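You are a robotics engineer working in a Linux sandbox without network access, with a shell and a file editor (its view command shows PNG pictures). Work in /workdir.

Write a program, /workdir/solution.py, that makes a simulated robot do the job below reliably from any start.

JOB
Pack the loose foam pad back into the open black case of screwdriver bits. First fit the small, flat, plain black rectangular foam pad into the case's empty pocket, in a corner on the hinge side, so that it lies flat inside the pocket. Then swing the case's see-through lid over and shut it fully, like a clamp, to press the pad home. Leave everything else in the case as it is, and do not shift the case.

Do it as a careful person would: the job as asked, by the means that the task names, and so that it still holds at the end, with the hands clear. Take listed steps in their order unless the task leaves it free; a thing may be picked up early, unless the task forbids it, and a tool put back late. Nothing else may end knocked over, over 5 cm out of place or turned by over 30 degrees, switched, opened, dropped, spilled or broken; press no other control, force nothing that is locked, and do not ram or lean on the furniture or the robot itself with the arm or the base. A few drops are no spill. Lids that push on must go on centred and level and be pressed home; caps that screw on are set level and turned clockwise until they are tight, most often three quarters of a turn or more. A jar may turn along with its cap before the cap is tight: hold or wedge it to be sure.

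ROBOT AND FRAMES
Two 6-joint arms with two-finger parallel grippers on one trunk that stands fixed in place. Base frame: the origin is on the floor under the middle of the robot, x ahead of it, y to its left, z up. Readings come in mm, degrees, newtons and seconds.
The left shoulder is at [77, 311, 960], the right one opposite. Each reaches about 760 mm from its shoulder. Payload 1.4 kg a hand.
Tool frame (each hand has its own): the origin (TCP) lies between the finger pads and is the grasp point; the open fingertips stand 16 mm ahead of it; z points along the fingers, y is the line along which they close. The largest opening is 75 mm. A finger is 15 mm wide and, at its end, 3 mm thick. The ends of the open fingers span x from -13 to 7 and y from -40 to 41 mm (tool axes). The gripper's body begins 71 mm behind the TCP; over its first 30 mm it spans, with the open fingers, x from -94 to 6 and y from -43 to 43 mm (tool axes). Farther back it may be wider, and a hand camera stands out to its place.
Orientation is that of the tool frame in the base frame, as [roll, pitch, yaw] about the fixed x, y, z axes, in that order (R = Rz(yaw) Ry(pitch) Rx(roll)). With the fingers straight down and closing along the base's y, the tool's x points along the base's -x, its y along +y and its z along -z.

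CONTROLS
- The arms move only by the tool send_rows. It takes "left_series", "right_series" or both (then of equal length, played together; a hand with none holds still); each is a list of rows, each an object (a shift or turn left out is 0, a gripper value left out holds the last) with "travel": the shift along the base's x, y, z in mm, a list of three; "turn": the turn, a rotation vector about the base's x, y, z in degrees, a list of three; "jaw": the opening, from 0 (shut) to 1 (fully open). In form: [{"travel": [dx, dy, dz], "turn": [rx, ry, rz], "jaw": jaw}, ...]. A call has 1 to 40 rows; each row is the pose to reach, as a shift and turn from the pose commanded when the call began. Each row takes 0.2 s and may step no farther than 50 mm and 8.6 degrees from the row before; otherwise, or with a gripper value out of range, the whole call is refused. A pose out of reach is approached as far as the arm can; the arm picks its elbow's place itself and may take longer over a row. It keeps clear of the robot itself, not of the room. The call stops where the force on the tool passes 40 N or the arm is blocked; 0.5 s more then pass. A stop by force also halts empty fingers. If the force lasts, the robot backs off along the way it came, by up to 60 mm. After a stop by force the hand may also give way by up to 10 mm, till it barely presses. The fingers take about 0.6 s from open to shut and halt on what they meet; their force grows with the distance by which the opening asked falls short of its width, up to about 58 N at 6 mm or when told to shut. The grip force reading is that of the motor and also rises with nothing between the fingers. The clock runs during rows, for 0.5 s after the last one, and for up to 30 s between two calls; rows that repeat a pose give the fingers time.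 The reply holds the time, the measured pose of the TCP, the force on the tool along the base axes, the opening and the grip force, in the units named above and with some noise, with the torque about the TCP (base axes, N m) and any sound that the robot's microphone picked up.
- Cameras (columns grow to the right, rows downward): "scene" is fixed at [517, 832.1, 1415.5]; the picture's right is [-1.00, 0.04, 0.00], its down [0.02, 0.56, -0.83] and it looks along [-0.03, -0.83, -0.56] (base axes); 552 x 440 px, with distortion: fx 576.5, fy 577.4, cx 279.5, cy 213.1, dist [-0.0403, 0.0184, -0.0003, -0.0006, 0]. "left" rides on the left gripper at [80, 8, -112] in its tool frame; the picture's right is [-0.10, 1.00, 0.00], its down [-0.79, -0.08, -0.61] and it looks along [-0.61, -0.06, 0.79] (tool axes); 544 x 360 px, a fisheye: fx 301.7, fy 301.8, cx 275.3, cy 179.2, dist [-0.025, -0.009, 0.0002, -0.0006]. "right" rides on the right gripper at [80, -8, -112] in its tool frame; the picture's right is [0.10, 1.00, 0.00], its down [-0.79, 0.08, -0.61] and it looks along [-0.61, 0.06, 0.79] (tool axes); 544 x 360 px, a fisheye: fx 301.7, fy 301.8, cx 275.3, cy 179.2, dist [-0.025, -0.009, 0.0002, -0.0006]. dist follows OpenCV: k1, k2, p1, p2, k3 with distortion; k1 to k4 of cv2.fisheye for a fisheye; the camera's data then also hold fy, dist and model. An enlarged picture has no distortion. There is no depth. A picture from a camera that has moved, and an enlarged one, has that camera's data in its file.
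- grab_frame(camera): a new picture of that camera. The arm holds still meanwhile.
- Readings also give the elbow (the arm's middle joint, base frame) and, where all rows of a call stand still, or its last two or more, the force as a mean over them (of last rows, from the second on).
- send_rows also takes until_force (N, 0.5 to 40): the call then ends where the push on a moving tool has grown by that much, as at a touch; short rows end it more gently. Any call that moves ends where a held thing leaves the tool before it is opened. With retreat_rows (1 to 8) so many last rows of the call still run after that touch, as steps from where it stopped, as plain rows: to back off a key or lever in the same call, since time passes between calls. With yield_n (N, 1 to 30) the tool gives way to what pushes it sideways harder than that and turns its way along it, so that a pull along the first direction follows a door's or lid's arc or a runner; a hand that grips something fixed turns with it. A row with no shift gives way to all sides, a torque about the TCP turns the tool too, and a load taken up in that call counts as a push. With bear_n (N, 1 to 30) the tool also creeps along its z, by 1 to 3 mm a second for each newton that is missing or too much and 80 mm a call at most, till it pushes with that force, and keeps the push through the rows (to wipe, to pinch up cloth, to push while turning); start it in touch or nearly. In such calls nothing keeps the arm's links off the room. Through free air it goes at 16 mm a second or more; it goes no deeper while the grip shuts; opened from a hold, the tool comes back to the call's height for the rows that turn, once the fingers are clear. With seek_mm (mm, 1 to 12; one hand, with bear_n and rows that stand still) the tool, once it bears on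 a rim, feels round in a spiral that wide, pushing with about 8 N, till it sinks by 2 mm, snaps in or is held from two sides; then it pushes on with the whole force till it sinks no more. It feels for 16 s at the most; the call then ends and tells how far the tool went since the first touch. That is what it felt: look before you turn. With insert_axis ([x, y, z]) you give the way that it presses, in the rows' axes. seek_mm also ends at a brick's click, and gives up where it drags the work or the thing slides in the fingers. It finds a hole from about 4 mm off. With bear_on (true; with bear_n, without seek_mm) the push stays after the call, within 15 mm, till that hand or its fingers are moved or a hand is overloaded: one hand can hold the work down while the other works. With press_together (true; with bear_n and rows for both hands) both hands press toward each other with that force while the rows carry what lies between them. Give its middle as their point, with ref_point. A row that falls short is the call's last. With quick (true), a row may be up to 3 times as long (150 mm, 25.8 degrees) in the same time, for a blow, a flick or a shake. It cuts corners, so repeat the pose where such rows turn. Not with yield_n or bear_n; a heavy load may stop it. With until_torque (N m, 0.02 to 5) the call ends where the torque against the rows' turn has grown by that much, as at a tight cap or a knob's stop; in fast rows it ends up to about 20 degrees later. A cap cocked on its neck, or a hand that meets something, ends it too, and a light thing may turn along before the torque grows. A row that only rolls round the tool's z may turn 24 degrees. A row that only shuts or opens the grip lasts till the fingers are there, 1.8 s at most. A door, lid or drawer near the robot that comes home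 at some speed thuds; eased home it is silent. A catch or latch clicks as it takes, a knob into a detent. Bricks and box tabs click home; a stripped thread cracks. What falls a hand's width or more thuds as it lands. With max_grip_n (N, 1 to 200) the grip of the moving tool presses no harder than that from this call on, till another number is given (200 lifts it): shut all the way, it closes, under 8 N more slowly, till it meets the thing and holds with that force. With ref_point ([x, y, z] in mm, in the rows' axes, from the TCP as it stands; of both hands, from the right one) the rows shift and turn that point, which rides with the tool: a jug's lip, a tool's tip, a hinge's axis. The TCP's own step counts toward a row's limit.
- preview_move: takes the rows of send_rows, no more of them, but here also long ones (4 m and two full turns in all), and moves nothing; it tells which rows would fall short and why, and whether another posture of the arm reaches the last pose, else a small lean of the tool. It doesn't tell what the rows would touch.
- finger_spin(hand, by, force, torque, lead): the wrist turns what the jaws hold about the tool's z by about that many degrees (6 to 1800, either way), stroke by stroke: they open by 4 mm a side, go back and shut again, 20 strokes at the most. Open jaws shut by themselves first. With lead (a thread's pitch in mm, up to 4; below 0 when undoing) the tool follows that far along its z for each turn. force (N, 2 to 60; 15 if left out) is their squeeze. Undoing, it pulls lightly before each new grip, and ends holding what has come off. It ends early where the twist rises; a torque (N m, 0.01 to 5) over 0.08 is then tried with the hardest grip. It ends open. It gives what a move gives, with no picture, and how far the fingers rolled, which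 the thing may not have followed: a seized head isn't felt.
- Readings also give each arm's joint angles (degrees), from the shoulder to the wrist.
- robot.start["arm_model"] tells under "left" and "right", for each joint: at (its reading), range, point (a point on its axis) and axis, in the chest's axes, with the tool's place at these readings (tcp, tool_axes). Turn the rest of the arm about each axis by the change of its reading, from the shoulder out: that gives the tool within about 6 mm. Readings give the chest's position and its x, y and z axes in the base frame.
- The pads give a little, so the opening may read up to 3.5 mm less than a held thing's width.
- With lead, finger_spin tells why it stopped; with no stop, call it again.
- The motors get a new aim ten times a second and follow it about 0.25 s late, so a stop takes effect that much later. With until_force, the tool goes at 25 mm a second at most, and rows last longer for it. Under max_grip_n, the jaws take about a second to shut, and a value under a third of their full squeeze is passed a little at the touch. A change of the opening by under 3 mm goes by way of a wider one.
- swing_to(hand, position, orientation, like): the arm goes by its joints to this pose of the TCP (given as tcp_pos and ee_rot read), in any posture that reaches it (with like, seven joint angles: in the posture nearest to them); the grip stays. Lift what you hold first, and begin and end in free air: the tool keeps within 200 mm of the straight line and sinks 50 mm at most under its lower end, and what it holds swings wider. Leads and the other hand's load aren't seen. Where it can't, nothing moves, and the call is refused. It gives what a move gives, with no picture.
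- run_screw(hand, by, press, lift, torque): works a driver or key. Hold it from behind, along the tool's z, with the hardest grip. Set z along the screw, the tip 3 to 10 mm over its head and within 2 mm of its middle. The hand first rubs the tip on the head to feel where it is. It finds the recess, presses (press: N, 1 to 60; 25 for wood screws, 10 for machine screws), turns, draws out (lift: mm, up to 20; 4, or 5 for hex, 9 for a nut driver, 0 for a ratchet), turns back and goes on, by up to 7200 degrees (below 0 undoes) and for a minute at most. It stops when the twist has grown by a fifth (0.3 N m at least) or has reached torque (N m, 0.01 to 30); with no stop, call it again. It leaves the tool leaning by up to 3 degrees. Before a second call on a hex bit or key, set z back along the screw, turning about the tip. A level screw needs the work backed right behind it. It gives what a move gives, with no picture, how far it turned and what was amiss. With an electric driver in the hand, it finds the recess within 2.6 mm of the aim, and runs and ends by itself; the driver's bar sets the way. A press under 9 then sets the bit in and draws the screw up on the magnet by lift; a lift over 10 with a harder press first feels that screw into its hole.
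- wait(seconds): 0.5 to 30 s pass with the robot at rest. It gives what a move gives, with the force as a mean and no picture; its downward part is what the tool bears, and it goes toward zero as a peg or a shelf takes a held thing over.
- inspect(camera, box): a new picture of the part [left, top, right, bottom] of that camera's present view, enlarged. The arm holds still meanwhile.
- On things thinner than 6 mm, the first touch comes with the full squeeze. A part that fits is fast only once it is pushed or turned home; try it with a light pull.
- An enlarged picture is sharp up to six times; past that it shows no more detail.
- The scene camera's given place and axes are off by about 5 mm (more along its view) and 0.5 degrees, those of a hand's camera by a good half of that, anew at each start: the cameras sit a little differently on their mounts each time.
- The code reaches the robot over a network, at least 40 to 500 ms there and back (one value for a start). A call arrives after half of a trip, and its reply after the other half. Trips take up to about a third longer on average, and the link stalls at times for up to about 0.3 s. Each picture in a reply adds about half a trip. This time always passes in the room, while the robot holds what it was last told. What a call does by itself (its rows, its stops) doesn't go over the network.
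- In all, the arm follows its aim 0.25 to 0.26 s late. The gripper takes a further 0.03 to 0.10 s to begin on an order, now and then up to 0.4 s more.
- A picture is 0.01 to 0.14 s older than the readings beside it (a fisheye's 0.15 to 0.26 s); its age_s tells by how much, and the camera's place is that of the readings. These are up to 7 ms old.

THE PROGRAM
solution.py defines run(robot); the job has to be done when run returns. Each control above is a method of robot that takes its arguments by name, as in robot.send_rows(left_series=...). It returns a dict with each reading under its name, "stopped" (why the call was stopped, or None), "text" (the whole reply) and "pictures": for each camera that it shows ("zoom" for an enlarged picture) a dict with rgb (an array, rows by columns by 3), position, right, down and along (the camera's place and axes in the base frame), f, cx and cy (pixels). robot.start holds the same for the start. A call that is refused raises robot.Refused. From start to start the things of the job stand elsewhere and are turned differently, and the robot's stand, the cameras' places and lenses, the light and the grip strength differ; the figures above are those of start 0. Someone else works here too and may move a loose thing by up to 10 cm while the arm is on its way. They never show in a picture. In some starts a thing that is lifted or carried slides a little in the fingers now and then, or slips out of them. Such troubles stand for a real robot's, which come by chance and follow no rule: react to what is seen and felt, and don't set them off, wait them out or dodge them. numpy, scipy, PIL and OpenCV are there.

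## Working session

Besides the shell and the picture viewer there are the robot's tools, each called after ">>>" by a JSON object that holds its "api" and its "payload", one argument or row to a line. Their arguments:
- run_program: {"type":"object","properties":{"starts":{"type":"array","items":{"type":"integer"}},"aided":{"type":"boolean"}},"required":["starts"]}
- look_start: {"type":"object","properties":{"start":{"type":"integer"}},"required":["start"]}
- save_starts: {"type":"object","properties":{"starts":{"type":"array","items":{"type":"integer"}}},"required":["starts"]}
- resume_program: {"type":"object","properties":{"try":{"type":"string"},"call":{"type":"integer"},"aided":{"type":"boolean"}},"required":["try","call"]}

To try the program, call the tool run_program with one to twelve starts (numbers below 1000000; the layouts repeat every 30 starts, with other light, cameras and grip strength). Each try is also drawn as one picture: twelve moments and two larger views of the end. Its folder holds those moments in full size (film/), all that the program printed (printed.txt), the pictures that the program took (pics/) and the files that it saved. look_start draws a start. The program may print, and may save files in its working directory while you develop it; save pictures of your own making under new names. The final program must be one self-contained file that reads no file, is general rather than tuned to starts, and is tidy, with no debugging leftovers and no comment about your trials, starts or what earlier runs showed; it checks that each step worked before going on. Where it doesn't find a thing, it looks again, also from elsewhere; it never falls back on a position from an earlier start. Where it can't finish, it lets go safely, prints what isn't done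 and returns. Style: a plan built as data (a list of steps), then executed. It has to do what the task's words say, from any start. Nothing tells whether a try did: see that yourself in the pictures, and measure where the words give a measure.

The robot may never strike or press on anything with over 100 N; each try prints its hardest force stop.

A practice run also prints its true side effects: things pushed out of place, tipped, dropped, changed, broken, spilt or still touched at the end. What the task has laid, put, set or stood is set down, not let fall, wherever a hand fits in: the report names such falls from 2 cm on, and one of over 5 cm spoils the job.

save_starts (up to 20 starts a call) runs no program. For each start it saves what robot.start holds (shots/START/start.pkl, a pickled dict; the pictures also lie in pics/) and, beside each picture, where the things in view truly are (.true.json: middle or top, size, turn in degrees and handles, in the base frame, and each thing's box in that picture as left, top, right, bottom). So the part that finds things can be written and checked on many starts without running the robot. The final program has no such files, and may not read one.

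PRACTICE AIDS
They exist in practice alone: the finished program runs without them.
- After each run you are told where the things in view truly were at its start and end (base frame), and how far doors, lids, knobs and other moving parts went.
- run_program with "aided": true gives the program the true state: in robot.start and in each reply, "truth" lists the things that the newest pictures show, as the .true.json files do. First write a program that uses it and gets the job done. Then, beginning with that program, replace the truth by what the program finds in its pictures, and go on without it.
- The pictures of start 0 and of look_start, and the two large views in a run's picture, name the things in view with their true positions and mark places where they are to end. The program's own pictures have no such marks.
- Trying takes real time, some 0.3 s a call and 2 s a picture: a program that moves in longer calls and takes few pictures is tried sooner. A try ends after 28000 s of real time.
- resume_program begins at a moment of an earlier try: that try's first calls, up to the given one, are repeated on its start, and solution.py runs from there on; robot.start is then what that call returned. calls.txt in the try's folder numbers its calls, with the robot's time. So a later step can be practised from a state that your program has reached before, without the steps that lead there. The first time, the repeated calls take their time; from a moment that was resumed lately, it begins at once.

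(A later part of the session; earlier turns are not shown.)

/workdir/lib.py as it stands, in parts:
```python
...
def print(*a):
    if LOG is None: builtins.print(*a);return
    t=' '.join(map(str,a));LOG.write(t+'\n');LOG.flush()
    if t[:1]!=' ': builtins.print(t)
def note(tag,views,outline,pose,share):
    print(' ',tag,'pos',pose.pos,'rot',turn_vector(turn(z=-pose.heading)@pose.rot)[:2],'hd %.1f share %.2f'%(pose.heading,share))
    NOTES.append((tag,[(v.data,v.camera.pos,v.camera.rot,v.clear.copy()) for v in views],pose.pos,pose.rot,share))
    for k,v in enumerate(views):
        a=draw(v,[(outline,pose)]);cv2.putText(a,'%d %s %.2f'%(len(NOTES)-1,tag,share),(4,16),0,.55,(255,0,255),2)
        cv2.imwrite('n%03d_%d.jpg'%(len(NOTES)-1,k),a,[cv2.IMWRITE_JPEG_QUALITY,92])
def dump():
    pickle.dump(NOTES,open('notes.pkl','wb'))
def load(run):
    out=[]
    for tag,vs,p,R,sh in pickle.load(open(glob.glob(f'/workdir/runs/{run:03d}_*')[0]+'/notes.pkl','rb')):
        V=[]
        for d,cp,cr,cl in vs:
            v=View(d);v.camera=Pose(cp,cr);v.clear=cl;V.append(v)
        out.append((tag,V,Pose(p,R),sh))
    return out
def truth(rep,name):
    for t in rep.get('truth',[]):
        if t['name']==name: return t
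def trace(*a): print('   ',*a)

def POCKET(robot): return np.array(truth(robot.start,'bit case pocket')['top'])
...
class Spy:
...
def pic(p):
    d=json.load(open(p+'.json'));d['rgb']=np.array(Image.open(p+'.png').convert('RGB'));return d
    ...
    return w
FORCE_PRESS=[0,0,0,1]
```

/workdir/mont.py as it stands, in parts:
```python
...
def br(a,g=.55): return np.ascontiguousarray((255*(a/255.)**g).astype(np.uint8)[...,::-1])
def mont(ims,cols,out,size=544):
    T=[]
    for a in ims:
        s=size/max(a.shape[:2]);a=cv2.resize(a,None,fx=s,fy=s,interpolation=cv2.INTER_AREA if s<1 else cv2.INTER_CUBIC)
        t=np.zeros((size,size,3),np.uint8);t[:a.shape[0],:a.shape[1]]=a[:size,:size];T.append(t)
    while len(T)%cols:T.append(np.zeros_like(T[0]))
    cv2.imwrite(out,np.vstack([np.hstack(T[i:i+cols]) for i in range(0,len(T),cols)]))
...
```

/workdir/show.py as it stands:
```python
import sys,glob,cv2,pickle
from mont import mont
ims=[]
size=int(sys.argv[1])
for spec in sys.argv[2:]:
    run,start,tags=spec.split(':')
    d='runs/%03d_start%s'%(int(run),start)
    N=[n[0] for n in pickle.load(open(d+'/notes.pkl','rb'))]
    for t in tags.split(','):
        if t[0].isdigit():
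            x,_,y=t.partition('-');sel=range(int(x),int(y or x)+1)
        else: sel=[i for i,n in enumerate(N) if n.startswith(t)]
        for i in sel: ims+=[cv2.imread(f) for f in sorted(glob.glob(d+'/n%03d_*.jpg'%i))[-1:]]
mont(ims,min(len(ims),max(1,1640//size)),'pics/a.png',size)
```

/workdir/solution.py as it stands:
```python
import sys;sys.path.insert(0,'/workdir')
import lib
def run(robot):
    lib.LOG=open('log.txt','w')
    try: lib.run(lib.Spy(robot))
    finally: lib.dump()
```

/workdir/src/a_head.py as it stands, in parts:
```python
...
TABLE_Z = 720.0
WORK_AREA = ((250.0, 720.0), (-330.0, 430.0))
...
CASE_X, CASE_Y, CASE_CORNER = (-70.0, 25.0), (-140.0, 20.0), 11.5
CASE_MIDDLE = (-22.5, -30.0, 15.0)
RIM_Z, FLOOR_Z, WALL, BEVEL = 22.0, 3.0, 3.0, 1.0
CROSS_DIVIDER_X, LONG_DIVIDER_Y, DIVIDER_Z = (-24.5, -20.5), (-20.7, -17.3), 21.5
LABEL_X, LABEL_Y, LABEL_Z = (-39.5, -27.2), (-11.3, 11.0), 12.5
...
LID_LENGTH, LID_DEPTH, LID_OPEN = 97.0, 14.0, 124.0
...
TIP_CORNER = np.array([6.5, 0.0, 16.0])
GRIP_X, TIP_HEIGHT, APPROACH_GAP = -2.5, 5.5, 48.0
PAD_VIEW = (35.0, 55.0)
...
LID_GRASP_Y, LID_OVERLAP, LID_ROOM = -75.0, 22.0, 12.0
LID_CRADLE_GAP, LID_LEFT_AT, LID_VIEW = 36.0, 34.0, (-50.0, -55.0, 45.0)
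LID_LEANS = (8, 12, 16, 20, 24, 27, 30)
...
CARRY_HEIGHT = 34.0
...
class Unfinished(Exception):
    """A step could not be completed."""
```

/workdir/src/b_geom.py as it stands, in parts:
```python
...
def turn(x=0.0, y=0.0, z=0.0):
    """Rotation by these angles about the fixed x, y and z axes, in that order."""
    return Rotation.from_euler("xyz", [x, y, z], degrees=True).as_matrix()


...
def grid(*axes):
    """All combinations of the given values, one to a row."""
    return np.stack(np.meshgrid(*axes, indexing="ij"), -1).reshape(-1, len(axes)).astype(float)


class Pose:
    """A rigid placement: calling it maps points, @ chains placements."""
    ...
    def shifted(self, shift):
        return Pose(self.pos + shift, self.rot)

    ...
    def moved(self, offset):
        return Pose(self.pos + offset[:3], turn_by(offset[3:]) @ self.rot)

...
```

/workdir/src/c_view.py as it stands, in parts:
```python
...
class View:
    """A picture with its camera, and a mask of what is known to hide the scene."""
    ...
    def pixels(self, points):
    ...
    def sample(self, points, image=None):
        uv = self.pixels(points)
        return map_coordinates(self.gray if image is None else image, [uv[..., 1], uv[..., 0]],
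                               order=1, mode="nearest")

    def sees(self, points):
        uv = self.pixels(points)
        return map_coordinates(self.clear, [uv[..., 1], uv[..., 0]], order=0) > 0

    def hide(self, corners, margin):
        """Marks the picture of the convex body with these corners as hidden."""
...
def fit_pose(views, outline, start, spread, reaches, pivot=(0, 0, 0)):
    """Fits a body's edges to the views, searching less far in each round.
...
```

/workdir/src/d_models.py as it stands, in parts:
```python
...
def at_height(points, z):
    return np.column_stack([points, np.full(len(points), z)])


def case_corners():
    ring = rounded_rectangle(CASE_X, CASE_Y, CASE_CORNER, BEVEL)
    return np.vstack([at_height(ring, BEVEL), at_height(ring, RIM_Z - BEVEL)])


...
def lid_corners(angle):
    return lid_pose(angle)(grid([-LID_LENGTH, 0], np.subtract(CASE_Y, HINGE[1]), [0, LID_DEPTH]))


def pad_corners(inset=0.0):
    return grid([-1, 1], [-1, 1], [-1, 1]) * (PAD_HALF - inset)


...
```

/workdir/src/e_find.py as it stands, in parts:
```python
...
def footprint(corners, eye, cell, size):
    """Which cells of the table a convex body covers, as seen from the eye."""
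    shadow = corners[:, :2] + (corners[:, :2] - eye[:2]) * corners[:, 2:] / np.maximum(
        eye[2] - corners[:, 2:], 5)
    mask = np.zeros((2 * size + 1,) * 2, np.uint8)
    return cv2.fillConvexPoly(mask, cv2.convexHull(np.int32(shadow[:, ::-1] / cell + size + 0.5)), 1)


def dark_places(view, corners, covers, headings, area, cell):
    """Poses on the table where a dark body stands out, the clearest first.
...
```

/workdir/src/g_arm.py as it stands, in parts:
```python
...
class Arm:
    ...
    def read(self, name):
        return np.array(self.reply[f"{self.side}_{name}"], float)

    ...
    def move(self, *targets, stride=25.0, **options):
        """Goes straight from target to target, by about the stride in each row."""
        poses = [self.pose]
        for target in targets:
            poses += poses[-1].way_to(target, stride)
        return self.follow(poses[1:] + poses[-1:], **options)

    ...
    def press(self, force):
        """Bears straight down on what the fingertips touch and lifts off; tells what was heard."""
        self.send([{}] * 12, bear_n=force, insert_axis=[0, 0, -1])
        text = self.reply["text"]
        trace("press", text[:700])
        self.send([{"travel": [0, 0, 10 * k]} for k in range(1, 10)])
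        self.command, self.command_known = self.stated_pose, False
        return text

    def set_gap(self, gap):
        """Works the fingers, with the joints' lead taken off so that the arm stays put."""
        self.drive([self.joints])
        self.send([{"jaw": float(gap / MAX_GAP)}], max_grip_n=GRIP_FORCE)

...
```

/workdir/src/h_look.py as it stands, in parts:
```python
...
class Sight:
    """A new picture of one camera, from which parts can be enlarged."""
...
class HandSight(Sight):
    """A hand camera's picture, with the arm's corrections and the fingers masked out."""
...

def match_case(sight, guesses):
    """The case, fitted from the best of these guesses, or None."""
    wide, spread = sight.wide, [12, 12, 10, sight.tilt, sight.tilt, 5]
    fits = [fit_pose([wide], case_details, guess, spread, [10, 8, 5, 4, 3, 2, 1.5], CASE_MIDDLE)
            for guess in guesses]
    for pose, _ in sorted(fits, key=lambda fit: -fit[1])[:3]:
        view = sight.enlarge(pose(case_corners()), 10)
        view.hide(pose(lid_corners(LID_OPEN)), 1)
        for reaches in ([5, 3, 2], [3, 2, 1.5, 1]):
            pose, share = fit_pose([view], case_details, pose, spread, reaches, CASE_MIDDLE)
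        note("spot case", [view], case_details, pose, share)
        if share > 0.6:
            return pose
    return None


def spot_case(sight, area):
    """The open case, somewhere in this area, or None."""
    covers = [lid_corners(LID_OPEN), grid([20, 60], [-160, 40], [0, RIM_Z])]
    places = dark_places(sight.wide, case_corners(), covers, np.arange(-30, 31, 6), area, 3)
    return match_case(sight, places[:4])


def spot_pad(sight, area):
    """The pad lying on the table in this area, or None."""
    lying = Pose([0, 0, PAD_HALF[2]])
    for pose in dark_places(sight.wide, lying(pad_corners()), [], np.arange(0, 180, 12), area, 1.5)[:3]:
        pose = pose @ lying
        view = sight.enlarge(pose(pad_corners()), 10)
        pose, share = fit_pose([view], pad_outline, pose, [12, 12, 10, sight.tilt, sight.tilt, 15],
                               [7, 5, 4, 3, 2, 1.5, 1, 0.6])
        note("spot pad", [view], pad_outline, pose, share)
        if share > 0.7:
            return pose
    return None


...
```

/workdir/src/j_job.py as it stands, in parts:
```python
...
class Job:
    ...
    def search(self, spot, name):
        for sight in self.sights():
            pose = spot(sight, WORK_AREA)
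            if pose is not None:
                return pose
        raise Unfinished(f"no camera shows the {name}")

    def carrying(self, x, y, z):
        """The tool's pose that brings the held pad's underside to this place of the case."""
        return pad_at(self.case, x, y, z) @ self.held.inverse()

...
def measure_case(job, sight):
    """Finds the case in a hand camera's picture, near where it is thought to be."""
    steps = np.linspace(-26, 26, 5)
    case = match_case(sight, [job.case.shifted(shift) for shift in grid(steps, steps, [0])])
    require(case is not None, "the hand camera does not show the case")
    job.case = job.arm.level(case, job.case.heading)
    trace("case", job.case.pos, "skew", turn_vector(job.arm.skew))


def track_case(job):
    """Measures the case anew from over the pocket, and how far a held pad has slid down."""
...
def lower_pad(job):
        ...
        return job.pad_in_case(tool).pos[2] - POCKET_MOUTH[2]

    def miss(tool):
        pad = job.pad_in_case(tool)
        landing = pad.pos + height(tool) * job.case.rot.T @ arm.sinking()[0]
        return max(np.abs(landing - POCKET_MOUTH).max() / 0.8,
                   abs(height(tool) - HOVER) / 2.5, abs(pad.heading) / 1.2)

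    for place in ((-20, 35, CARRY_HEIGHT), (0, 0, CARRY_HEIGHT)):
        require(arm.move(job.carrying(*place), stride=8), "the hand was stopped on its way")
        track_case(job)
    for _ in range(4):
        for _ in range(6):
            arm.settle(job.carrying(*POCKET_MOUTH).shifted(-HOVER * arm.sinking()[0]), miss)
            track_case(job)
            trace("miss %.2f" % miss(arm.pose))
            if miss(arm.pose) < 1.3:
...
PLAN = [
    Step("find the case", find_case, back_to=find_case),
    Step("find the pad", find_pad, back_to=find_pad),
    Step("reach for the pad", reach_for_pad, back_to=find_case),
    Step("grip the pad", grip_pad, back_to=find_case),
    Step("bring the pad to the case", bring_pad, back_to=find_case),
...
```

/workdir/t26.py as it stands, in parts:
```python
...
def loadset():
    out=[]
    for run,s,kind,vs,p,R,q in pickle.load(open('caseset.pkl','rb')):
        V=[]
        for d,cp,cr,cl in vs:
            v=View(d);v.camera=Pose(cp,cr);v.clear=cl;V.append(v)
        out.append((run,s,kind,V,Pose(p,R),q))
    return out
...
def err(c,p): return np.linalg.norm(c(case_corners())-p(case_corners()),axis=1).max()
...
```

View /workdir/pics/a.png

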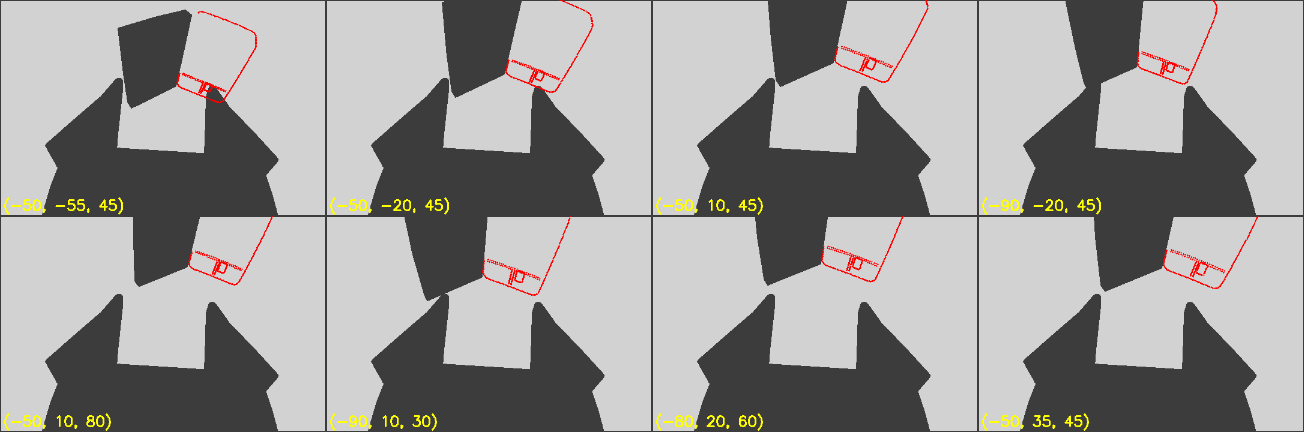

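```bash
cd /workdir && cat > ed.py <<'E'
def sub(p,*pairs):
    s=open(p).read()
    for a,b in pairs:
        assert s.count(a)==1,(p,a,s.count(a))
        s=s.replace(a,b)
    open(p,'w').write(s)
def func(p,name,new):
    """replace a top-level def"""
    import re
    s=open(p).read()
    m=re.search(r'^(def|class) %s\b.*?(?=^\S|\Z)'%name,s[:],re.S|re.M) if 0 else None
    i=re.search(r'^(def|class) %s\b'%name,s,re.M).start()
    j=re.search(r'\n\n\n(?=\S)|\n*\Z',s[i:]).start()+i
    open(p,'w').write(s[:i]+new.strip('\n')+s[j:])
E
python - <<'E'
from ed import *
func('src/h_look.py','match_case','''
def best_case_fit(view, guesses, tilt, reach):
    """Fits the outline and then the details, from each guess; gives the best pose and its share."""
    spread, fits = [12, 12, 10, tilt, tilt, 5], []
    for guess in guesses:
        pose, _ = fit_pose([view], case_outline, guess, spread, np.geomspace(reach, 3, 5), CASE_MIDDLE)
        fits.append(fit_pose([view], case_details, pose, spread, [4, 3, 2, 1.5, 1], CASE_MIDDLE))
    return max(fits, key=lambda fit: fit[1])


def shows_label(view, case):
    """Whether the magnetiser's light label is where it belongs."""
    label = case(grid(np.linspace(*LABEL_X, 6)[1:-1], np.linspace(*LABEL_Y, 6)[1:-1], [LABEL_Z]))
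    divider = case(grid(np.linspace(*CASE_X, 12)[1:-1], [np.mean(LONG_DIVIDER_Y)], [DIVIDER_Z]))
    trace("label", view.sees(label).mean(), np.median(view.sample(label)) / np.median(view.sample(divider)))
    return (view.sees(label).mean() > 0.5
            and np.median(view.sample(label)) > 1.3 * np.median(view.sample(divider)))


def match_case(sight, guess, reach):
    """The case, within this reach of the guess, or None."""
    steps = np.arange(-(reach // 13), reach // 13 + 1) * 13
    pose, _ = best_case_fit(sight.wide, [guess.shifted(s) for s in grid(steps, steps, [0])], sight.tilt, 14)
    view = sight.enlarge(pose(case_corners()), 12)
    view.hide(pose(lid_corners(LID_OPEN)), 1)
    pose, share = best_case_fit(view, [pose.shifted(s) for s in grid([0], [0, -8, 8], [0, -8, 8])],
                                sight.tilt, 8)
    note("spot case", [view], case_details, pose, share)
    return pose if share > 0.6 and shows_label(view, pose) else None
''')
func('src/h_look.py','spot_case','''
def spot_case(sight, area):
    """The open case, somewhere in this area, or None."""
    covers = [lid_corners(LID_OPEN), grid([20, 60], [-160, 40], [0, RIM_Z])]
    for place in dark_places(sight.wide, case_corners(), covers, np.arange(-30, 31, 6), area, 3)[:4]:
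        case = match_case(sight, place, 13)
        if case is not None:
            return case
    return None
''')
sub('src/j_job.py',("""    steps = np.linspace(-26, 26, 5)
    case = match_case(sight, [job.case.shifted(shift) for shift in grid(steps, steps, [0])])
""","""    case = match_case(sight, job.case, 26)
"""))
sub('src/a_head.py',("(-50.0, -55.0, 45.0)","(-60.0, -12.0, 40.0)"))
sub('src/g_arm.py',('        trace("press", text[:700])\n',''))
E
cat > t28.py <<'E'
from t26 import *
import lib
lib.note=lambda *a:None
L=[]
lib.trace=lambda *a:L.append('%.1f %.2f'%a[1:])
S=loadset();rng=np.random.default_rng(2)
class Fake:
    def __init__(s,V,t): s.wide=V[0];s.z=V[1];s.tilt=t
    def enlarge(s,*a): return copy.deepcopy(s.z)
for run,s,kind,V,p,q in S[int(sys.argv[1])::2]:
    t=time.time()
    if kind=='scene': c=spot_case(Fake(V,.7),WORK_AREA)
    else: c=match_case(Fake(V,4),p.moved(rng.uniform(-1,1,6)*[25,25,10,4,4,3]),26)
    builtins.print(run,s,kind,c and '%.1f'%err(c,p),L[-1:],'%.0fs'%(time.time()-t),flush=True);L.clear()
E
OMP_NUM_THREADS=1 python t28.py 0 > a0.txt & OMP_NUM_THREADS=1 python /workdir/t28.py 1 > /workdir/a1.txt; wait; cd /workdir; cat a0.txt a1.txt | sort -k3,3 -k1,2n | paste - - -
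```

```text
21 1 carry 2.8 ['1.0 3.04'] 3s	21 2 carry 0.5 ['1.0 2.97'] 3s	21 3 carry 0.3 ['1.0 2.58'] 4s
21 4 carry 0.9 ['1.0 2.72'] 3s	21 5 carry 0.3 ['1.0 1.46'] 3s	21 6 carry 0.2 ['1.0 1.97'] 3s
22 10 carry 0.4 ['1.0 2.10'] 3s	22 12 carry 9.1 ['1.0 3.05'] 3s	22 13 carry 4.4 ['1.0 2.40'] 3s
22 14 carry 4.8 ['1.0 2.65'] 3s	22 15 carry 0.3 ['1.0 2.93'] 3s	22 3 carry 0.4 ['1.0 2.57'] 3s
22 7 carry 6.2 ['1.0 2.08'] 3s	22 9 carry None ['1.0 1.28'] 3s	23 15 carry 0.5 ['1.0 2.42'] 3s
23 16 carry 0.8 ['1.0 2.61'] 3s	23 17 carry 0.5 ['1.0 2.10'] 3s	23 18 carry 0.3 ['1.0 1.79'] 3s
23 20 carry None ['1.0 1.26'] 3s	23 21 carry 0.3 ['1.0 1.43'] 3s	23 7 carry 1.2 ['1.0 1.76'] 3s
21 1 lid None ['0.0 0.61'] 3s	21 2 lid 1.3 ['1.0 2.53'] 3s	21 4 lid None ['0.0 0.60'] 3s
21 5 lid 1.2 ['1.0 2.45'] 3s	21 6 lid None ['0.4 2.39'] 3s	22 10 lid 1.0 ['1.0 2.53'] 3s
22 12 lid 0.5 ['1.0 2.56'] 3s	22 13 lid None ['0.0 0.54'] 3s	22 14 lid 1.0 ['1.0 2.59'] 3s
22 3 lid 1.0 ['1.0 2.66'] 3s	22 9 lid 0.8 ['1.0 2.51'] 3s	23 15 lid None ['0.0 0.63'] 3s
23 16 lid None ['0.0 0.80'] 3s	23 17 lid 1.0 ['1.0 2.44'] 3s	23 18 lid 1.9 ['1.0 2.57'] 3s
23 20 lid 25.6 ['1.0 2.90'] 3s	23 21 lid None ['0.0 1.62'] 3s	23 7 lid 1.0 ['1.0 2.57'] 3s
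21 1 scene 0.4 ['1.0 2.60'] 4s	21 2 scene 1.3 ['1.0 2.65'] 4s	21 3 scene 0.2 ['1.0 2.62'] 4s
21 4 scene 0.5 ['1.0 2.58'] 4s	21 5 scene 0.2 ['1.0 3.00'] 4s	21 6 scene 0.3 ['1.0 2.69'] 4s
22 10 scene 1.7 ['1.0 3.19'] 4s	22 12 scene 1.4 ['1.0 3.08'] 4s	22 13 scene 0.7 ['1.0 2.86'] 4s
22 14 scene 1.7 ['1.0 2.96'] 4s	22 15 scene 0.9 ['1.0 2.90'] 4s	22 3 scene 0.3 ['1.0 2.62'] 4s
22 7 scene 0.6 ['1.0 2.52'] 4s	22 9 scene 0.1 ['1.0 2.62'] 4s	23 15 scene 0.9 ['1.0 2.90'] 4s
23 16 scene 9.7 ['1.0 2.88'] 4s	23 17 scene 1.4 ['1.0 3.04'] 4s	23 18 scene 2.7 ['1.0 2.91'] 4s
23 20 scene 1.1 ['1.0 3.01'] 4s	23 21 scene 2.5 ['1.0 2.66'] 4s	23 22 scene 0.1 ['1.0 1.82'] 4s
23 7 scene 0.6 ['1.0 2.52'] 4s		
```

```bash
cd /workdir && python - <<'E'
from ed import *
func('src/h_look.py','best_case_fit','''
def best_case_fit(view, guesses, tilt, stages):
    """Fits the case from each guess, stage by stage; gives the best pose and its share."""
    fits = []
    for pose in guesses:
        for outline, reaches in stages:
            pose, share = fit_pose([view], outline, pose, [12, 12, 10, tilt, tilt, 5], reaches, CASE_MIDDLE)
        fits.append((pose, share))
    return max(fits, key=lambda fit: fit[1])
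''')
func('src/h_look.py','shows_label','''
def shows_label(view, case):
    """Whether the magnetiser's light label stands out of the dark case where it belongs."""
    label = case(grid(np.linspace(*LABEL_X, 6)[1:-1], np.linspace(*LABEL_Y, 6)[1:-1], [LABEL_Z]))
    dark = np.percentile(view.sample(case(grid(np.linspace(*CASE_X), np.linspace(-15, 15), [RIM_Z]))), 20)
    trace("label", view.sees(label).mean(), np.median(view.sample(label)) / dark)
    return view.sees(label).mean() > 0.5 and np.median(view.sample(label)) > 1.6 * dark
''')
func('src/h_look.py','match_case','''
def match_case(sight, guess, reach):
    """The case, within this reach of the guess, or None."""
    steps = np.arange(-(reach // 13), reach // 13 + 1) * 13
    pose, _ = best_case_fit(sight.wide, [guess.shifted(s) for s in grid(steps, steps, [0])], sight.tilt,
                            [(case_outline, [14, 10, 7, 5, 3]), (case_details, [4, 3, 2, 1.5, 1])])
    view = sight.enlarge(pose(case_corners()), 12)
    view.hide(pose(lid_corners(LID_OPEN)), 1)
    nudges = np.diag([6, 8, 8, 1.3 * sight.tilt, sight.tilt, 3])
    for _ in range(2):
        pose, share = best_case_fit(view, [pose.moved(n) for n in (np.zeros(6), *nudges, *-nudges)],
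                                    sight.tilt, [(case_details, [5, 4, 3, 2, 1.5, 1])])
    note("spot case", [view], case_details, pose, share)
    return pose if share > 0.6 and shows_label(view, pose) else None
''')
sub('t28.py',("lib.note=lambda *a:None","lib.note=lambda *a:L.append('%.1f/%.2f'%(err(a[3],p),a[4]))"),("c and '%.1f'%err(c,p),L[-1:]","c is not None,*L[-2:]"))
E
OMP_NUM_THREADS=1 python t28.py 0 > a0.txt & OMP_NUM_THREADS=1 python /workdir/t28.py 1 > /workdir/a1.txt; wait; cd /workdir; cat a0.txt a1.txt | sort -k3,3 -k1,2n | paste - - -
```

```text
21 1 carry True 3.0/0.84 1.0 37.23 4s	21 2 carry True 0.5/0.92 1.0 16.74 4s	21 3 carry True 0.3/0.87 1.0 14.59 4s
21 4 carry True 0.9/0.77 1.0 53.46 4s	21 5 carry True 0.3/0.82 1.0 19.44 4s	21 6 carry True 0.2/0.92 1.0 13.38 4s
22 10 carry True 0.4/0.93 1.0 12.76 4s	22 12 carry True 1.8/0.84 1.0 41.90 4s	22 13 carry True 0.3/0.92 1.0 21.04 4s
22 14 carry True 0.4/0.91 1.0 13.38 4s	22 15 carry True 0.4/0.91 1.0 14.39 4s	22 3 carry True 0.4/0.90 1.0 13.35 3s
22 7 carry True 0.6/0.91 1.0 13.59 4s	22 9 carry True 1.5/0.79 1.0 18.54 4s	23 15 carry True 0.4/0.91 1.0 14.63 4s
23 16 carry True 0.4/0.75 1.0 40.63 4s	23 17 carry True 0.5/0.89 1.0 15.58 3s	23 18 carry True 0.3/0.88 1.0 11.07 4s
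23 20 carry True 0.3/0.76 1.0 16.36 4s	23 21 carry True 0.3/0.81 1.0 22.06 4s	23 7 carry True 4.7/0.88 1.0 13.78 4s
21 1 lid False 0.6/0.94 0.0 3.84 4s	21 2 lid True 1.3/0.92 1.0 25.38 4s	21 4 lid False 1.1/0.90 0.0 4.11 3s
21 5 lid True 1.2/0.95 1.0 19.09 4s	21 6 lid False 1.3/0.92 0.4 25.56 4s	22 10 lid True 1.0/0.89 1.0 28.59 4s
22 12 lid True 0.4/0.93 1.0 30.76 4s	22 13 lid False 1.5/0.91 0.0 7.19 4s	22 14 lid True 1.0/0.94 1.0 40.16 4s
22 3 lid True 1.0/0.95 1.0 28.89 4s	22 9 lid True 0.8/0.94 1.0 20.27 4s	23 15 lid False 3.1/0.94 0.0 4.14 4s
23 16 lid False 1.0/0.84 0.1 2.32 4s	23 17 lid True 1.0/0.93 1.0 29.31 4s	23 18 lid True 2.0/0.90 1.0 30.15 4s
23 20 lid True 1.5/0.95 1.0 25.25 4s	23 21 lid False 0.9/0.92 0.0 4.86 3s	23 7 lid True 1.1/0.93 1.0 34.12 4s
21 1 scene True 0.4/0.84 1.0 10.98 5s	21 2 scene True 2.2/0.93 1.0 33.91 5s	21 3 scene True 0.9/0.83 1.0 10.06 5s
21 4 scene True 0.6/0.85 1.0 21.65 5s	21 5 scene True 0.1/0.91 1.0 13.67 5s	21 6 scene True 0.5/0.89 1.0 19.12 5s
22 10 scene True 1.3/0.91 1.0 15.58 5s	22 12 scene True 1.1/0.96 1.0 14.10 5s	22 13 scene True 0.7/0.94 1.0 10.64 5s
22 14 scene True 1.6/0.92 1.0 14.22 5s	22 15 scene True 1.0/0.94 1.0 14.01 5s	22 3 scene True 0.8/0.83 1.0 10.06 5s
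22 7 scene True 0.9/0.87 1.0 6.80 4s	22 9 scene True 0.2/0.89 1.0 12.41 5s	23 15 scene True 1.0/0.94 1.0 14.01 5s
23 16 scene True 0.7/0.83 1.0 11.41 5s	23 17 scene True 1.2/0.91 1.0 13.13 5s	23 18 scene True 2.5/0.90 1.0 16.09 5s
23 20 scene True 0.2/0.86 1.0 13.73 5s	23 21 scene True 2.7/0.92 1.0 8.26 5s	23 22 scene True 0.7/0.80 1.0 12.46 5s
23 7 scene True 0.9/0.87 1.0 6.80 5s		
```

```bash
cd /workdir && grep 'spot pad' runs/023_start22/log.txt | sed -n 3,12p; python show.py 330 23:22:23-27
```

```text
  spot pad pos [610.38 -75.97 722.19] rot [0.31 0.29] hd 1.3 share 0.62
  spot pad pos [611.8  -76.88 720.91] rot [0.32 0.03] hd -179.4 share 0.54
  spot pad pos [610.73 -76.32 722.3 ] rot [0.93 0.19] hd 179.9 share 0.51
  spot pad pos [610.98 -76.61 721.8 ] rot [-0.   -0.06] hd -179.3 share 0.52
  spot pad pos [610.42 -75.91 722.14] rot [ 0.62 -0.03] hd -179.8 share 0.51
  spot pad pos [611.56 -76.61 721.21] rot [0.45 0.07] hd -179.6 share 0.53
  spot pad pos [610.86 -75.4  722.32] rot [1.68 0.54] hd 179.1 share 0.54
  spot pad pos [610.92 -76.09 721.86] rot [ 0.6  -0.11] hd -179.6 share 0.60
  spot pad pos [610.49 -76.31 722.3 ] rot [1.22 0.39] hd 179.5 share 0.51
  spot pad pos [610.12 -75.76 722.77] rot [ 0.76 -0.18] hd 179.9 share 0.56
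```

View /workdir/pics/a.png

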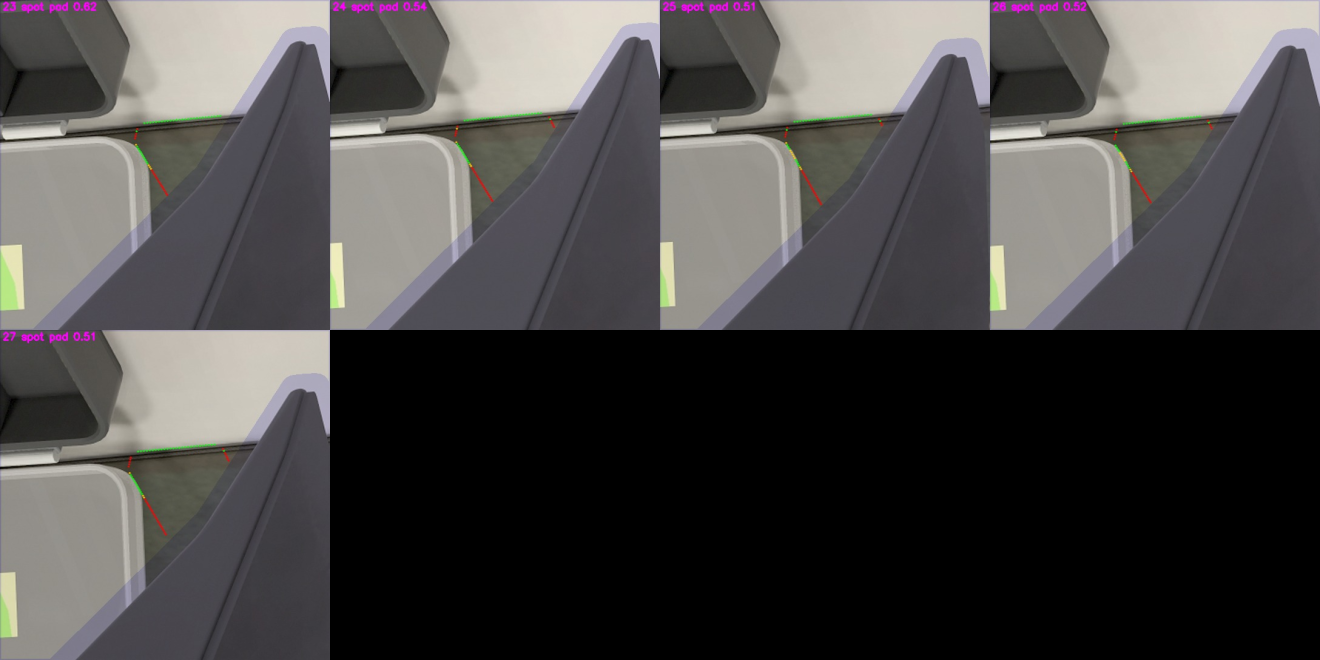

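```bash
cd /workdir && cat > t29.py <<'E'
from lib import *
f=sorted(glob.glob('runs/023_start22/pics/*_scene.json'))[-1][:-5]
v=View(pic(f));u=v.pixels(np.array([610.,170,728])).astype(int)
crop=v.rgb[u[1]-35:u[1]+35,u[0]-45:u[0]+45]
print(v.rgb[u[1]-2:u[1]+3,u[0]-2:u[0]+3].mean((0,1)),v.rgb[u[1]-2:u[1]+3,u[0]-40:u[0]-30].mean((0,1)))
hand=[]
for g in sorted(glob.glob('runs/023_start22/pics/*_[lr]*t.json'))[-4:]:
    w=View(pic(g[:-5]));hand.append(br(w.rgb,.6))
mont([br(crop,.6)]+hand,5,'pics/a.png',325)
E
python t29.py
```

```text
[39.8  38.44 36.48] [57.34 59.   46.28]
```

View /workdir/pics/a.png

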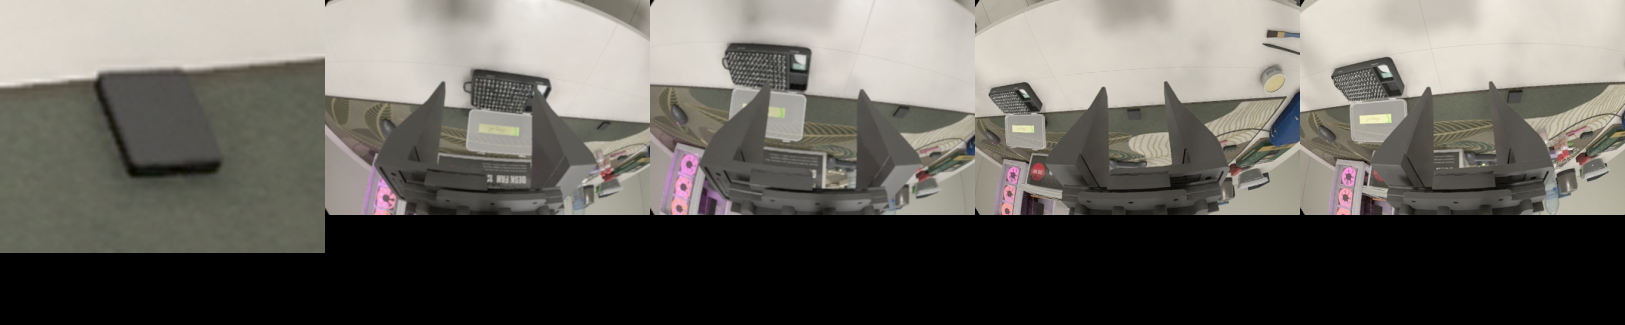

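```bash
cd /workdir && python - <<'E'
from ed import *
func('src/e_find.py','dark_places','''
def dark_places(view, corners, covers, headings, area, cell):
    """Poses on the table where a dark body stands out all round, the clearest first.

    What the covers (convex bodies that go with it) hide is left out of the comparison.
    """
    size = int(np.linalg.norm(corners, axis=1).max() / cell) + 20
    xs, ys = (np.arange(low - size * cell, high + size * cell, cell) for low, high in area)
    table = at_height(grid(xs, ys), TABLE_Z).reshape(len(xs), len(ys), 3)
    seen = view.sees(table).astype(np.float32)
    level = cv2.morphologyEx(np.log(view.sample(table) + 10), cv2.MORPH_OPEN, np.ones((3, 3)))
    eye = view.camera.pos - table.mean((0, 1))

    def mean(image, mask, least):
        kernel = np.float32(mask / max(mask.sum(), 1))
        share, total = (cv2.filter2D(a, -1, kernel, borderType=cv2.BORDER_CONSTANT)
                        for a in (seen, seen * image))
        return np.where(share > least, total / np.maximum(share, least), np.nan)

    scores = []
    for heading in headings:
        body, *hidden = (footprint(c @ turn(z=heading).T, eye, cell, size) for c in [corners] + covers)
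        free = 1 - np.max([0 * body] + hidden, axis=0)
        inside = cv2.erode(body * free, np.ones((3, 3)))
        ring = (cv2.dilate(body, np.ones((9, 9))) - cv2.dilate(body, np.ones((3, 3)))) * free
        i, j = np.indices(body.shape) - np.argwhere(body).mean(0)[:, None, None]
        side = (np.degrees(np.arctan2(j, i)) - heading + 45) % 360 // 90
        dark = mean(level, inside, 0.6)
        mottle = np.sqrt(np.abs(mean(level**2, inside, 0.6) - dark**2))
        sides = np.sort([mean(level, ring * (side == k), 0.3) for k in range(4)], axis=0)
        scores.append(np.nan_to_num(sides[:2].mean(0) - dark - mottle) * ~np.isnan(sides[2]))
    table, scores = table[size:-size, size:-size], np.array(scores)[:, size:-size, size:-size]
    best, which = scores.max(0), scores.argmax(0)
    peaks = np.argwhere((best >= cv2.dilate(best, np.ones((15, 15)))) & (best > 0.1))
    trace(sorted(best[tuple(peaks.T)].round(2))[::-1][:5])
    return [Pose(table[i, j], turn(z=headings[which[i, j]]))
            for i, j in sorted(peaks, key=lambda p: -best[p[0], p[1]])]
''')
E
cat > t30.py <<'E'
from lib import *
import lib,time
L=[];lib.trace=lambda *a:L.append([float('%.2f'%x) for x in a[0]])
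lying=Pose([0,0,4.5]);covers=[lid_corners(LID_OPEN), grid([20, 60], [-160, 40], [0, RIM_Z])]
def rank(pl,p,tol): 
    r=[i for i,g in enumerate(pl) if np.linalg.norm(g.pos[:2]-p[:2])<tol];return r[:1]
items=[]
for s in range(30):
    T={t['name']:t for t in json.load(open(f'shots/{s}/pics/000_scene.true.json'))['things']}
    items.append((s,f'shots/{s}/pics/000_scene',T))
items.append(('mat',sorted(glob.glob('runs/023_start22/pics/*_scene.json'))[-1][:-5],{'foam pad':{'centre':[610,170]},'bit case pocket':{'top':[542,-90]}}))
for g in sorted(glob.glob('runs/023_start22/pics/*_[lr]*t.json'))[-4:]: items.append(('hand',g[:-5],items[30][2]))
for s,f,T in items[int(sys.argv[1])::2]:
    v=View(pic(f));t=time.time();L.clear()
    a=dark_places(v,case_corners(),covers,np.arange(-30,31,6),WORK_AREA,3);b=dark_places(v,lying(pad_corners()),[],np.arange(0,180,12),WORK_AREA,1.5)
    builtins.print(s,'case',rank(a,np.array(T['bit case pocket']['top']),30),L[0][:3],'pad',rank(b,np.array(T['foam pad']['centre']),25),L[1],'%.0f'%(time.time()-t))
E
OMP_NUM_THREADS=1 python t30.py 0 > a0.txt 2>&1 & OMP_NUM_THREADS=1 python /workdir/t30.py 1 > /workdir/a1.txt 2>&1; wait; cd /workdir; cat a0.txt a1.txt | sort -n
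```

```text
0 case [0] [1.05, 0.66, 0.21] pad [0] [0.89, 0.42, 0.2, 0.19, 0.17] 19
hand case [0] [0.91, 0.53, 0.38] pad [] [0.19, 0.13, 0.12, 0.11] 19
hand case [0] [0.96, 0.54, 0.34] pad [] [0.27, 0.2, 0.13, 0.12] 19
hand case [] [0.51, 0.46, 0.33] pad [] [0.54, 0.36, 0.33, 0.13, 0.12] 19
hand case [] [0.63, 0.45, 0.39] pad [] [0.3, 0.13] 19
mat case [0] [0.83, 0.57, 0.54] pad [] [0.33, 0.28, 0.23, 0.19, 0.18] 20
1 case [0] [0.98, 0.68, 0.59] pad [0] [1.11, 0.34, 0.2, 0.18, 0.18] 18
2 case [0] [1.0, 0.4, 0.38] pad [0] [0.98, 0.22, 0.15, 0.14, 0.12] 18
3 case [0] [0.9, 0.39, 0.35] pad [0] [1.03, 0.19, 0.17, 0.15, 0.1] 19
4 case [0] [0.96, 0.53, 0.28] pad [0] [1.09, 0.46, 0.24, 0.2, 0.2] 19
5 case [0] [0.74, 0.57, 0.29] pad [0] [0.96, 0.32, 0.32, 0.26, 0.24] 18
6 case [0] [0.98, 0.45, 0.3] pad [0] [1.01, 0.28, 0.22, 0.19, 0.14] 19
7 case [0] [0.91, 0.6, 0.57] pad [0] [1.04, 0.2, 0.18, 0.13] 20
8 case [0] [0.86, 0.66, 0.43] pad [0] [0.99, 0.38, 0.21, 0.21, 0.2] 19
9 case [0] [0.88, 0.61, 0.23] pad [0] [0.98, 0.28, 0.28, 0.19, 0.18] 17
10 case [0] [1.11, 0.68, 0.23] pad [0] [0.91, 0.33, 0.21, 0.18, 0.16] 17
11 case [0] [0.96, 0.76, 0.5] pad [0] [1.08, 0.5, 0.27, 0.26, 0.13] 17
12 case [0] [0.93, 0.67, 0.18] pad [0] [0.92, 0.5, 0.27, 0.24, 0.21] 20
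13 case [0] [0.93, 0.56, 0.16] pad [0] [1.1, 0.36, 0.16, 0.16, 0.15] 20
14 case [0] [1.04, 0.7, 0.17] pad [0] [1.06, 0.45, 0.2, 0.12] 20
15 case [0] [1.02, 0.64, 0.26] pad [0] [0.92, 0.38, 0.36, 0.24, 0.23] 20
16 case [0] [0.94, 0.51, 0.25] pad [0] [0.99, 0.65, 0.25, 0.17, 0.15] 20
17 case [0] [1.09, 0.58, 0.23] pad [0] [0.99, 0.57, 0.26, 0.22, 0.16] 20
18 case [0] [1.02, 0.68, 0.3] pad [0] [0.98, 0.43, 0.25, 0.22, 0.22] 19
19 case [0] [0.97, 0.66, 0.19] pad [0] [0.92, 0.57, 0.22, 0.22, 0.11] 20
20 case [0] [0.95, 0.67, 0.2] pad [0] [0.99, 0.37, 0.19, 0.19, 0.15] 20
21 case [0] [0.9, 0.65, 0.19] pad [0] [0.98, 0.37, 0.18, 0.15, 0.14] 20
22 case [0] [0.9, 0.68, 0.66] pad [0] [1.0, 0.28, 0.23, 0.22, 0.17] 21
23 case [0] [0.71, 0.54, 0.4] pad [0] [0.97, 0.41, 0.3, 0.24, 0.14] 20
24 case [0] [0.72, 0.65, 0.27] pad [0] [0.96, 0.4, 0.39, 0.22, 0.13] 20
25 case [0] [0.8, 0.69, 0.64] pad [0] [1.04, 0.28, 0.25, 0.23, 0.2] 20
26 case [0] [0.8, 0.62, 0.27] pad [0] [0.95, 0.55, 0.26, 0.21, 0.18] 19
27 case [0] [0.8, 0.6, 0.35] pad [0] [0.94, 0.32, 0.26, 0.24, 0.23] 19
28 case [0] [0.85, 0.7, 0.3] pad [0] [0.95, 0.36, 0.26, 0.21, 0.12] 19
29 case [0] [0.81, 0.46, 0.41] pad [0] [0.95, 0.46, 0.43, 0.4, 0.39] 21
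```

```bash
cd /workdir && python - <<'E'
from ed import *
func('src/e_find.py','dark_places','''
def dark_places(view, corners, covers, headings, area, cell):
    """Poses on the table where a dark body stands out, the clearest first.

    What the covers (convex bodies that go with it) hide is left out of the comparison.
    """
    size = int(np.linalg.norm(corners, axis=1).max() / cell) + 20
    xs, ys = (np.arange(low - size * cell, high + size * cell, cell) for low, high in area)
    table = at_height(grid(xs, ys), TABLE_Z).reshape(len(xs), len(ys), 3)
    seen = view.sees(table).astype(np.float32)
    level = cv2.morphologyEx(np.log(view.sample(table) + 10), cv2.MORPH_OPEN, np.ones((3, 3))) * seen
    eye = view.camera.pos - table.mean((0, 1))
    scores = []
    for heading in headings:
        body, *hidden = (footprint(c @ turn(z=heading).T, eye, cell, size) for c in [corners] + covers)
        free = 1 - np.max([0 * body] + hidden, axis=0)
        ring = cv2.dilate(body, np.ones((9, 9))) - cv2.dilate(body, np.ones((3, 3)))
        stats = []
        for mask in (cv2.erode(body * free, np.ones((3, 3))), ring * free):
            kernel = np.float32(mask / max(mask.sum(), 1))
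            share, total, square = (cv2.filter2D(a, -1, kernel, borderType=cv2.BORDER_CONSTANT)
                                    for a in (seen, level, level * level))
            mean, square = total / np.maximum(share, 0.01), square / np.maximum(share, 0.01)
            stats.append((share, mean, np.sqrt(np.maximum(square - mean**2, 0))))
        (share_in, dark, mottle_in), (share_out, light, mottle_out) = stats
        scores.append((light - dark - mottle_in - mottle_out) * (share_in > 0.6) * (share_out > 0.4))
    table, scores = table[size:-size, size:-size], np.array(scores)[:, size:-size, size:-size]
    best, which = scores.max(0), scores.argmax(0)
    peaks = np.argwhere((best >= cv2.dilate(best, np.ones((15, 15)))) & (best > 0.2))
    return [Pose(table[i, j], turn(z=headings[which[i, j]]))
            for i, j in sorted(peaks, key=lambda p: -best[p[0], p[1]])]
''')
sub('src/h_look.py',
 ("    return pose if share > 0.6 and shows_label(view, pose) else None","    return pose if share > 0.6 else None"),
 ("        if case is not None:\n            return case","        if case is not None and shows_label(sight.wide, case):\n            return case"),
 ("> 1.6 * dark","> 2 * dark"),
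 ("        if share > 0.7:\n            return pose","        if share > 0.7 and view.sees(pose(pad_corners())).mean() > 0.7:\n            return pose"))
sub('src/a_head.py',("-2.5, 5.5, 48.0","-2.5, 5.0, 48.0"))
sub('src/j_job.py',("((-20, 35, CARRY_HEIGHT), (0, 0, CARRY_HEIGHT))","((-3, 40, CARRY_HEIGHT), (0, 0, CARRY_HEIGHT))"))
sub('lib.py',("FORCE_PRESS=[0,0,0,1]","FORCE_PRESS=[0]*99"))
E
cat > dropsol.py <<'E'
import sys;sys.path.insert(0,'/workdir')
import lib,os,json
import numpy as np
class Stop(Exception): pass
def take():
    for i,v in enumerate(json.load(open('/workdir/drops.json'))):
        try: os.close(os.open(f'/workdir/locks/{i}',os.O_CREAT|os.O_EXCL));return v
        except FileExistsError: pass
def run(robot):
    lib.LOG=open('log.txt','w');spec=take();print('drop at',spec)
    orig=lib.lower_pad;done=[]
    def dropping(job):
        if done: return orig(job)
        done.append(1);arm=job.arm
        for place in ((-3,40,34),(spec[0],spec[1],34)):
            arm.move(job.carrying(*place),stride=8);lib.track_case(job)
        arm.set_gap(40);arm.set_gap(0)
        s=lib.HandSight(arm);lib.note('dropped',[s.wide],lib.case_details,job.case,0)
        s=lib.Sight(job.robot,'scene');t=lib.truth(job.robot.last,'foam pad')
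        print('dropped',t and (np.array(t['centre'])-lib.POCKET(job.robot)+[0,0,3],t['yaw'],t['tilt']))
        if spec[2]: raise Stop
        raise lib.Unfinished('dropped on purpose')
    lib.PLAN[:]=[s._replace(action=dropping) if s.action is orig else s for s in lib.PLAN]
    try: lib.run(lib.Spy(robot))
    except Stop: pass
    finally: lib.dump()
E
mkdir -p locks; rm -f locks/*; echo '[[-2,33,1],[-2,27,1],[-2,22,1],[-1,17,1],[-1,12,1],[0,6,1]]' > drops.json; cp dropsol.py solution.py; git init -q . 2>/dev/null; git add src lib.py ed.py >/dev/null 2>&1; git -c user.name=a -c user.email=a@a commit -qm a 2>&1 | tail -1
```

```text
bash: line 188: git: command not found
```

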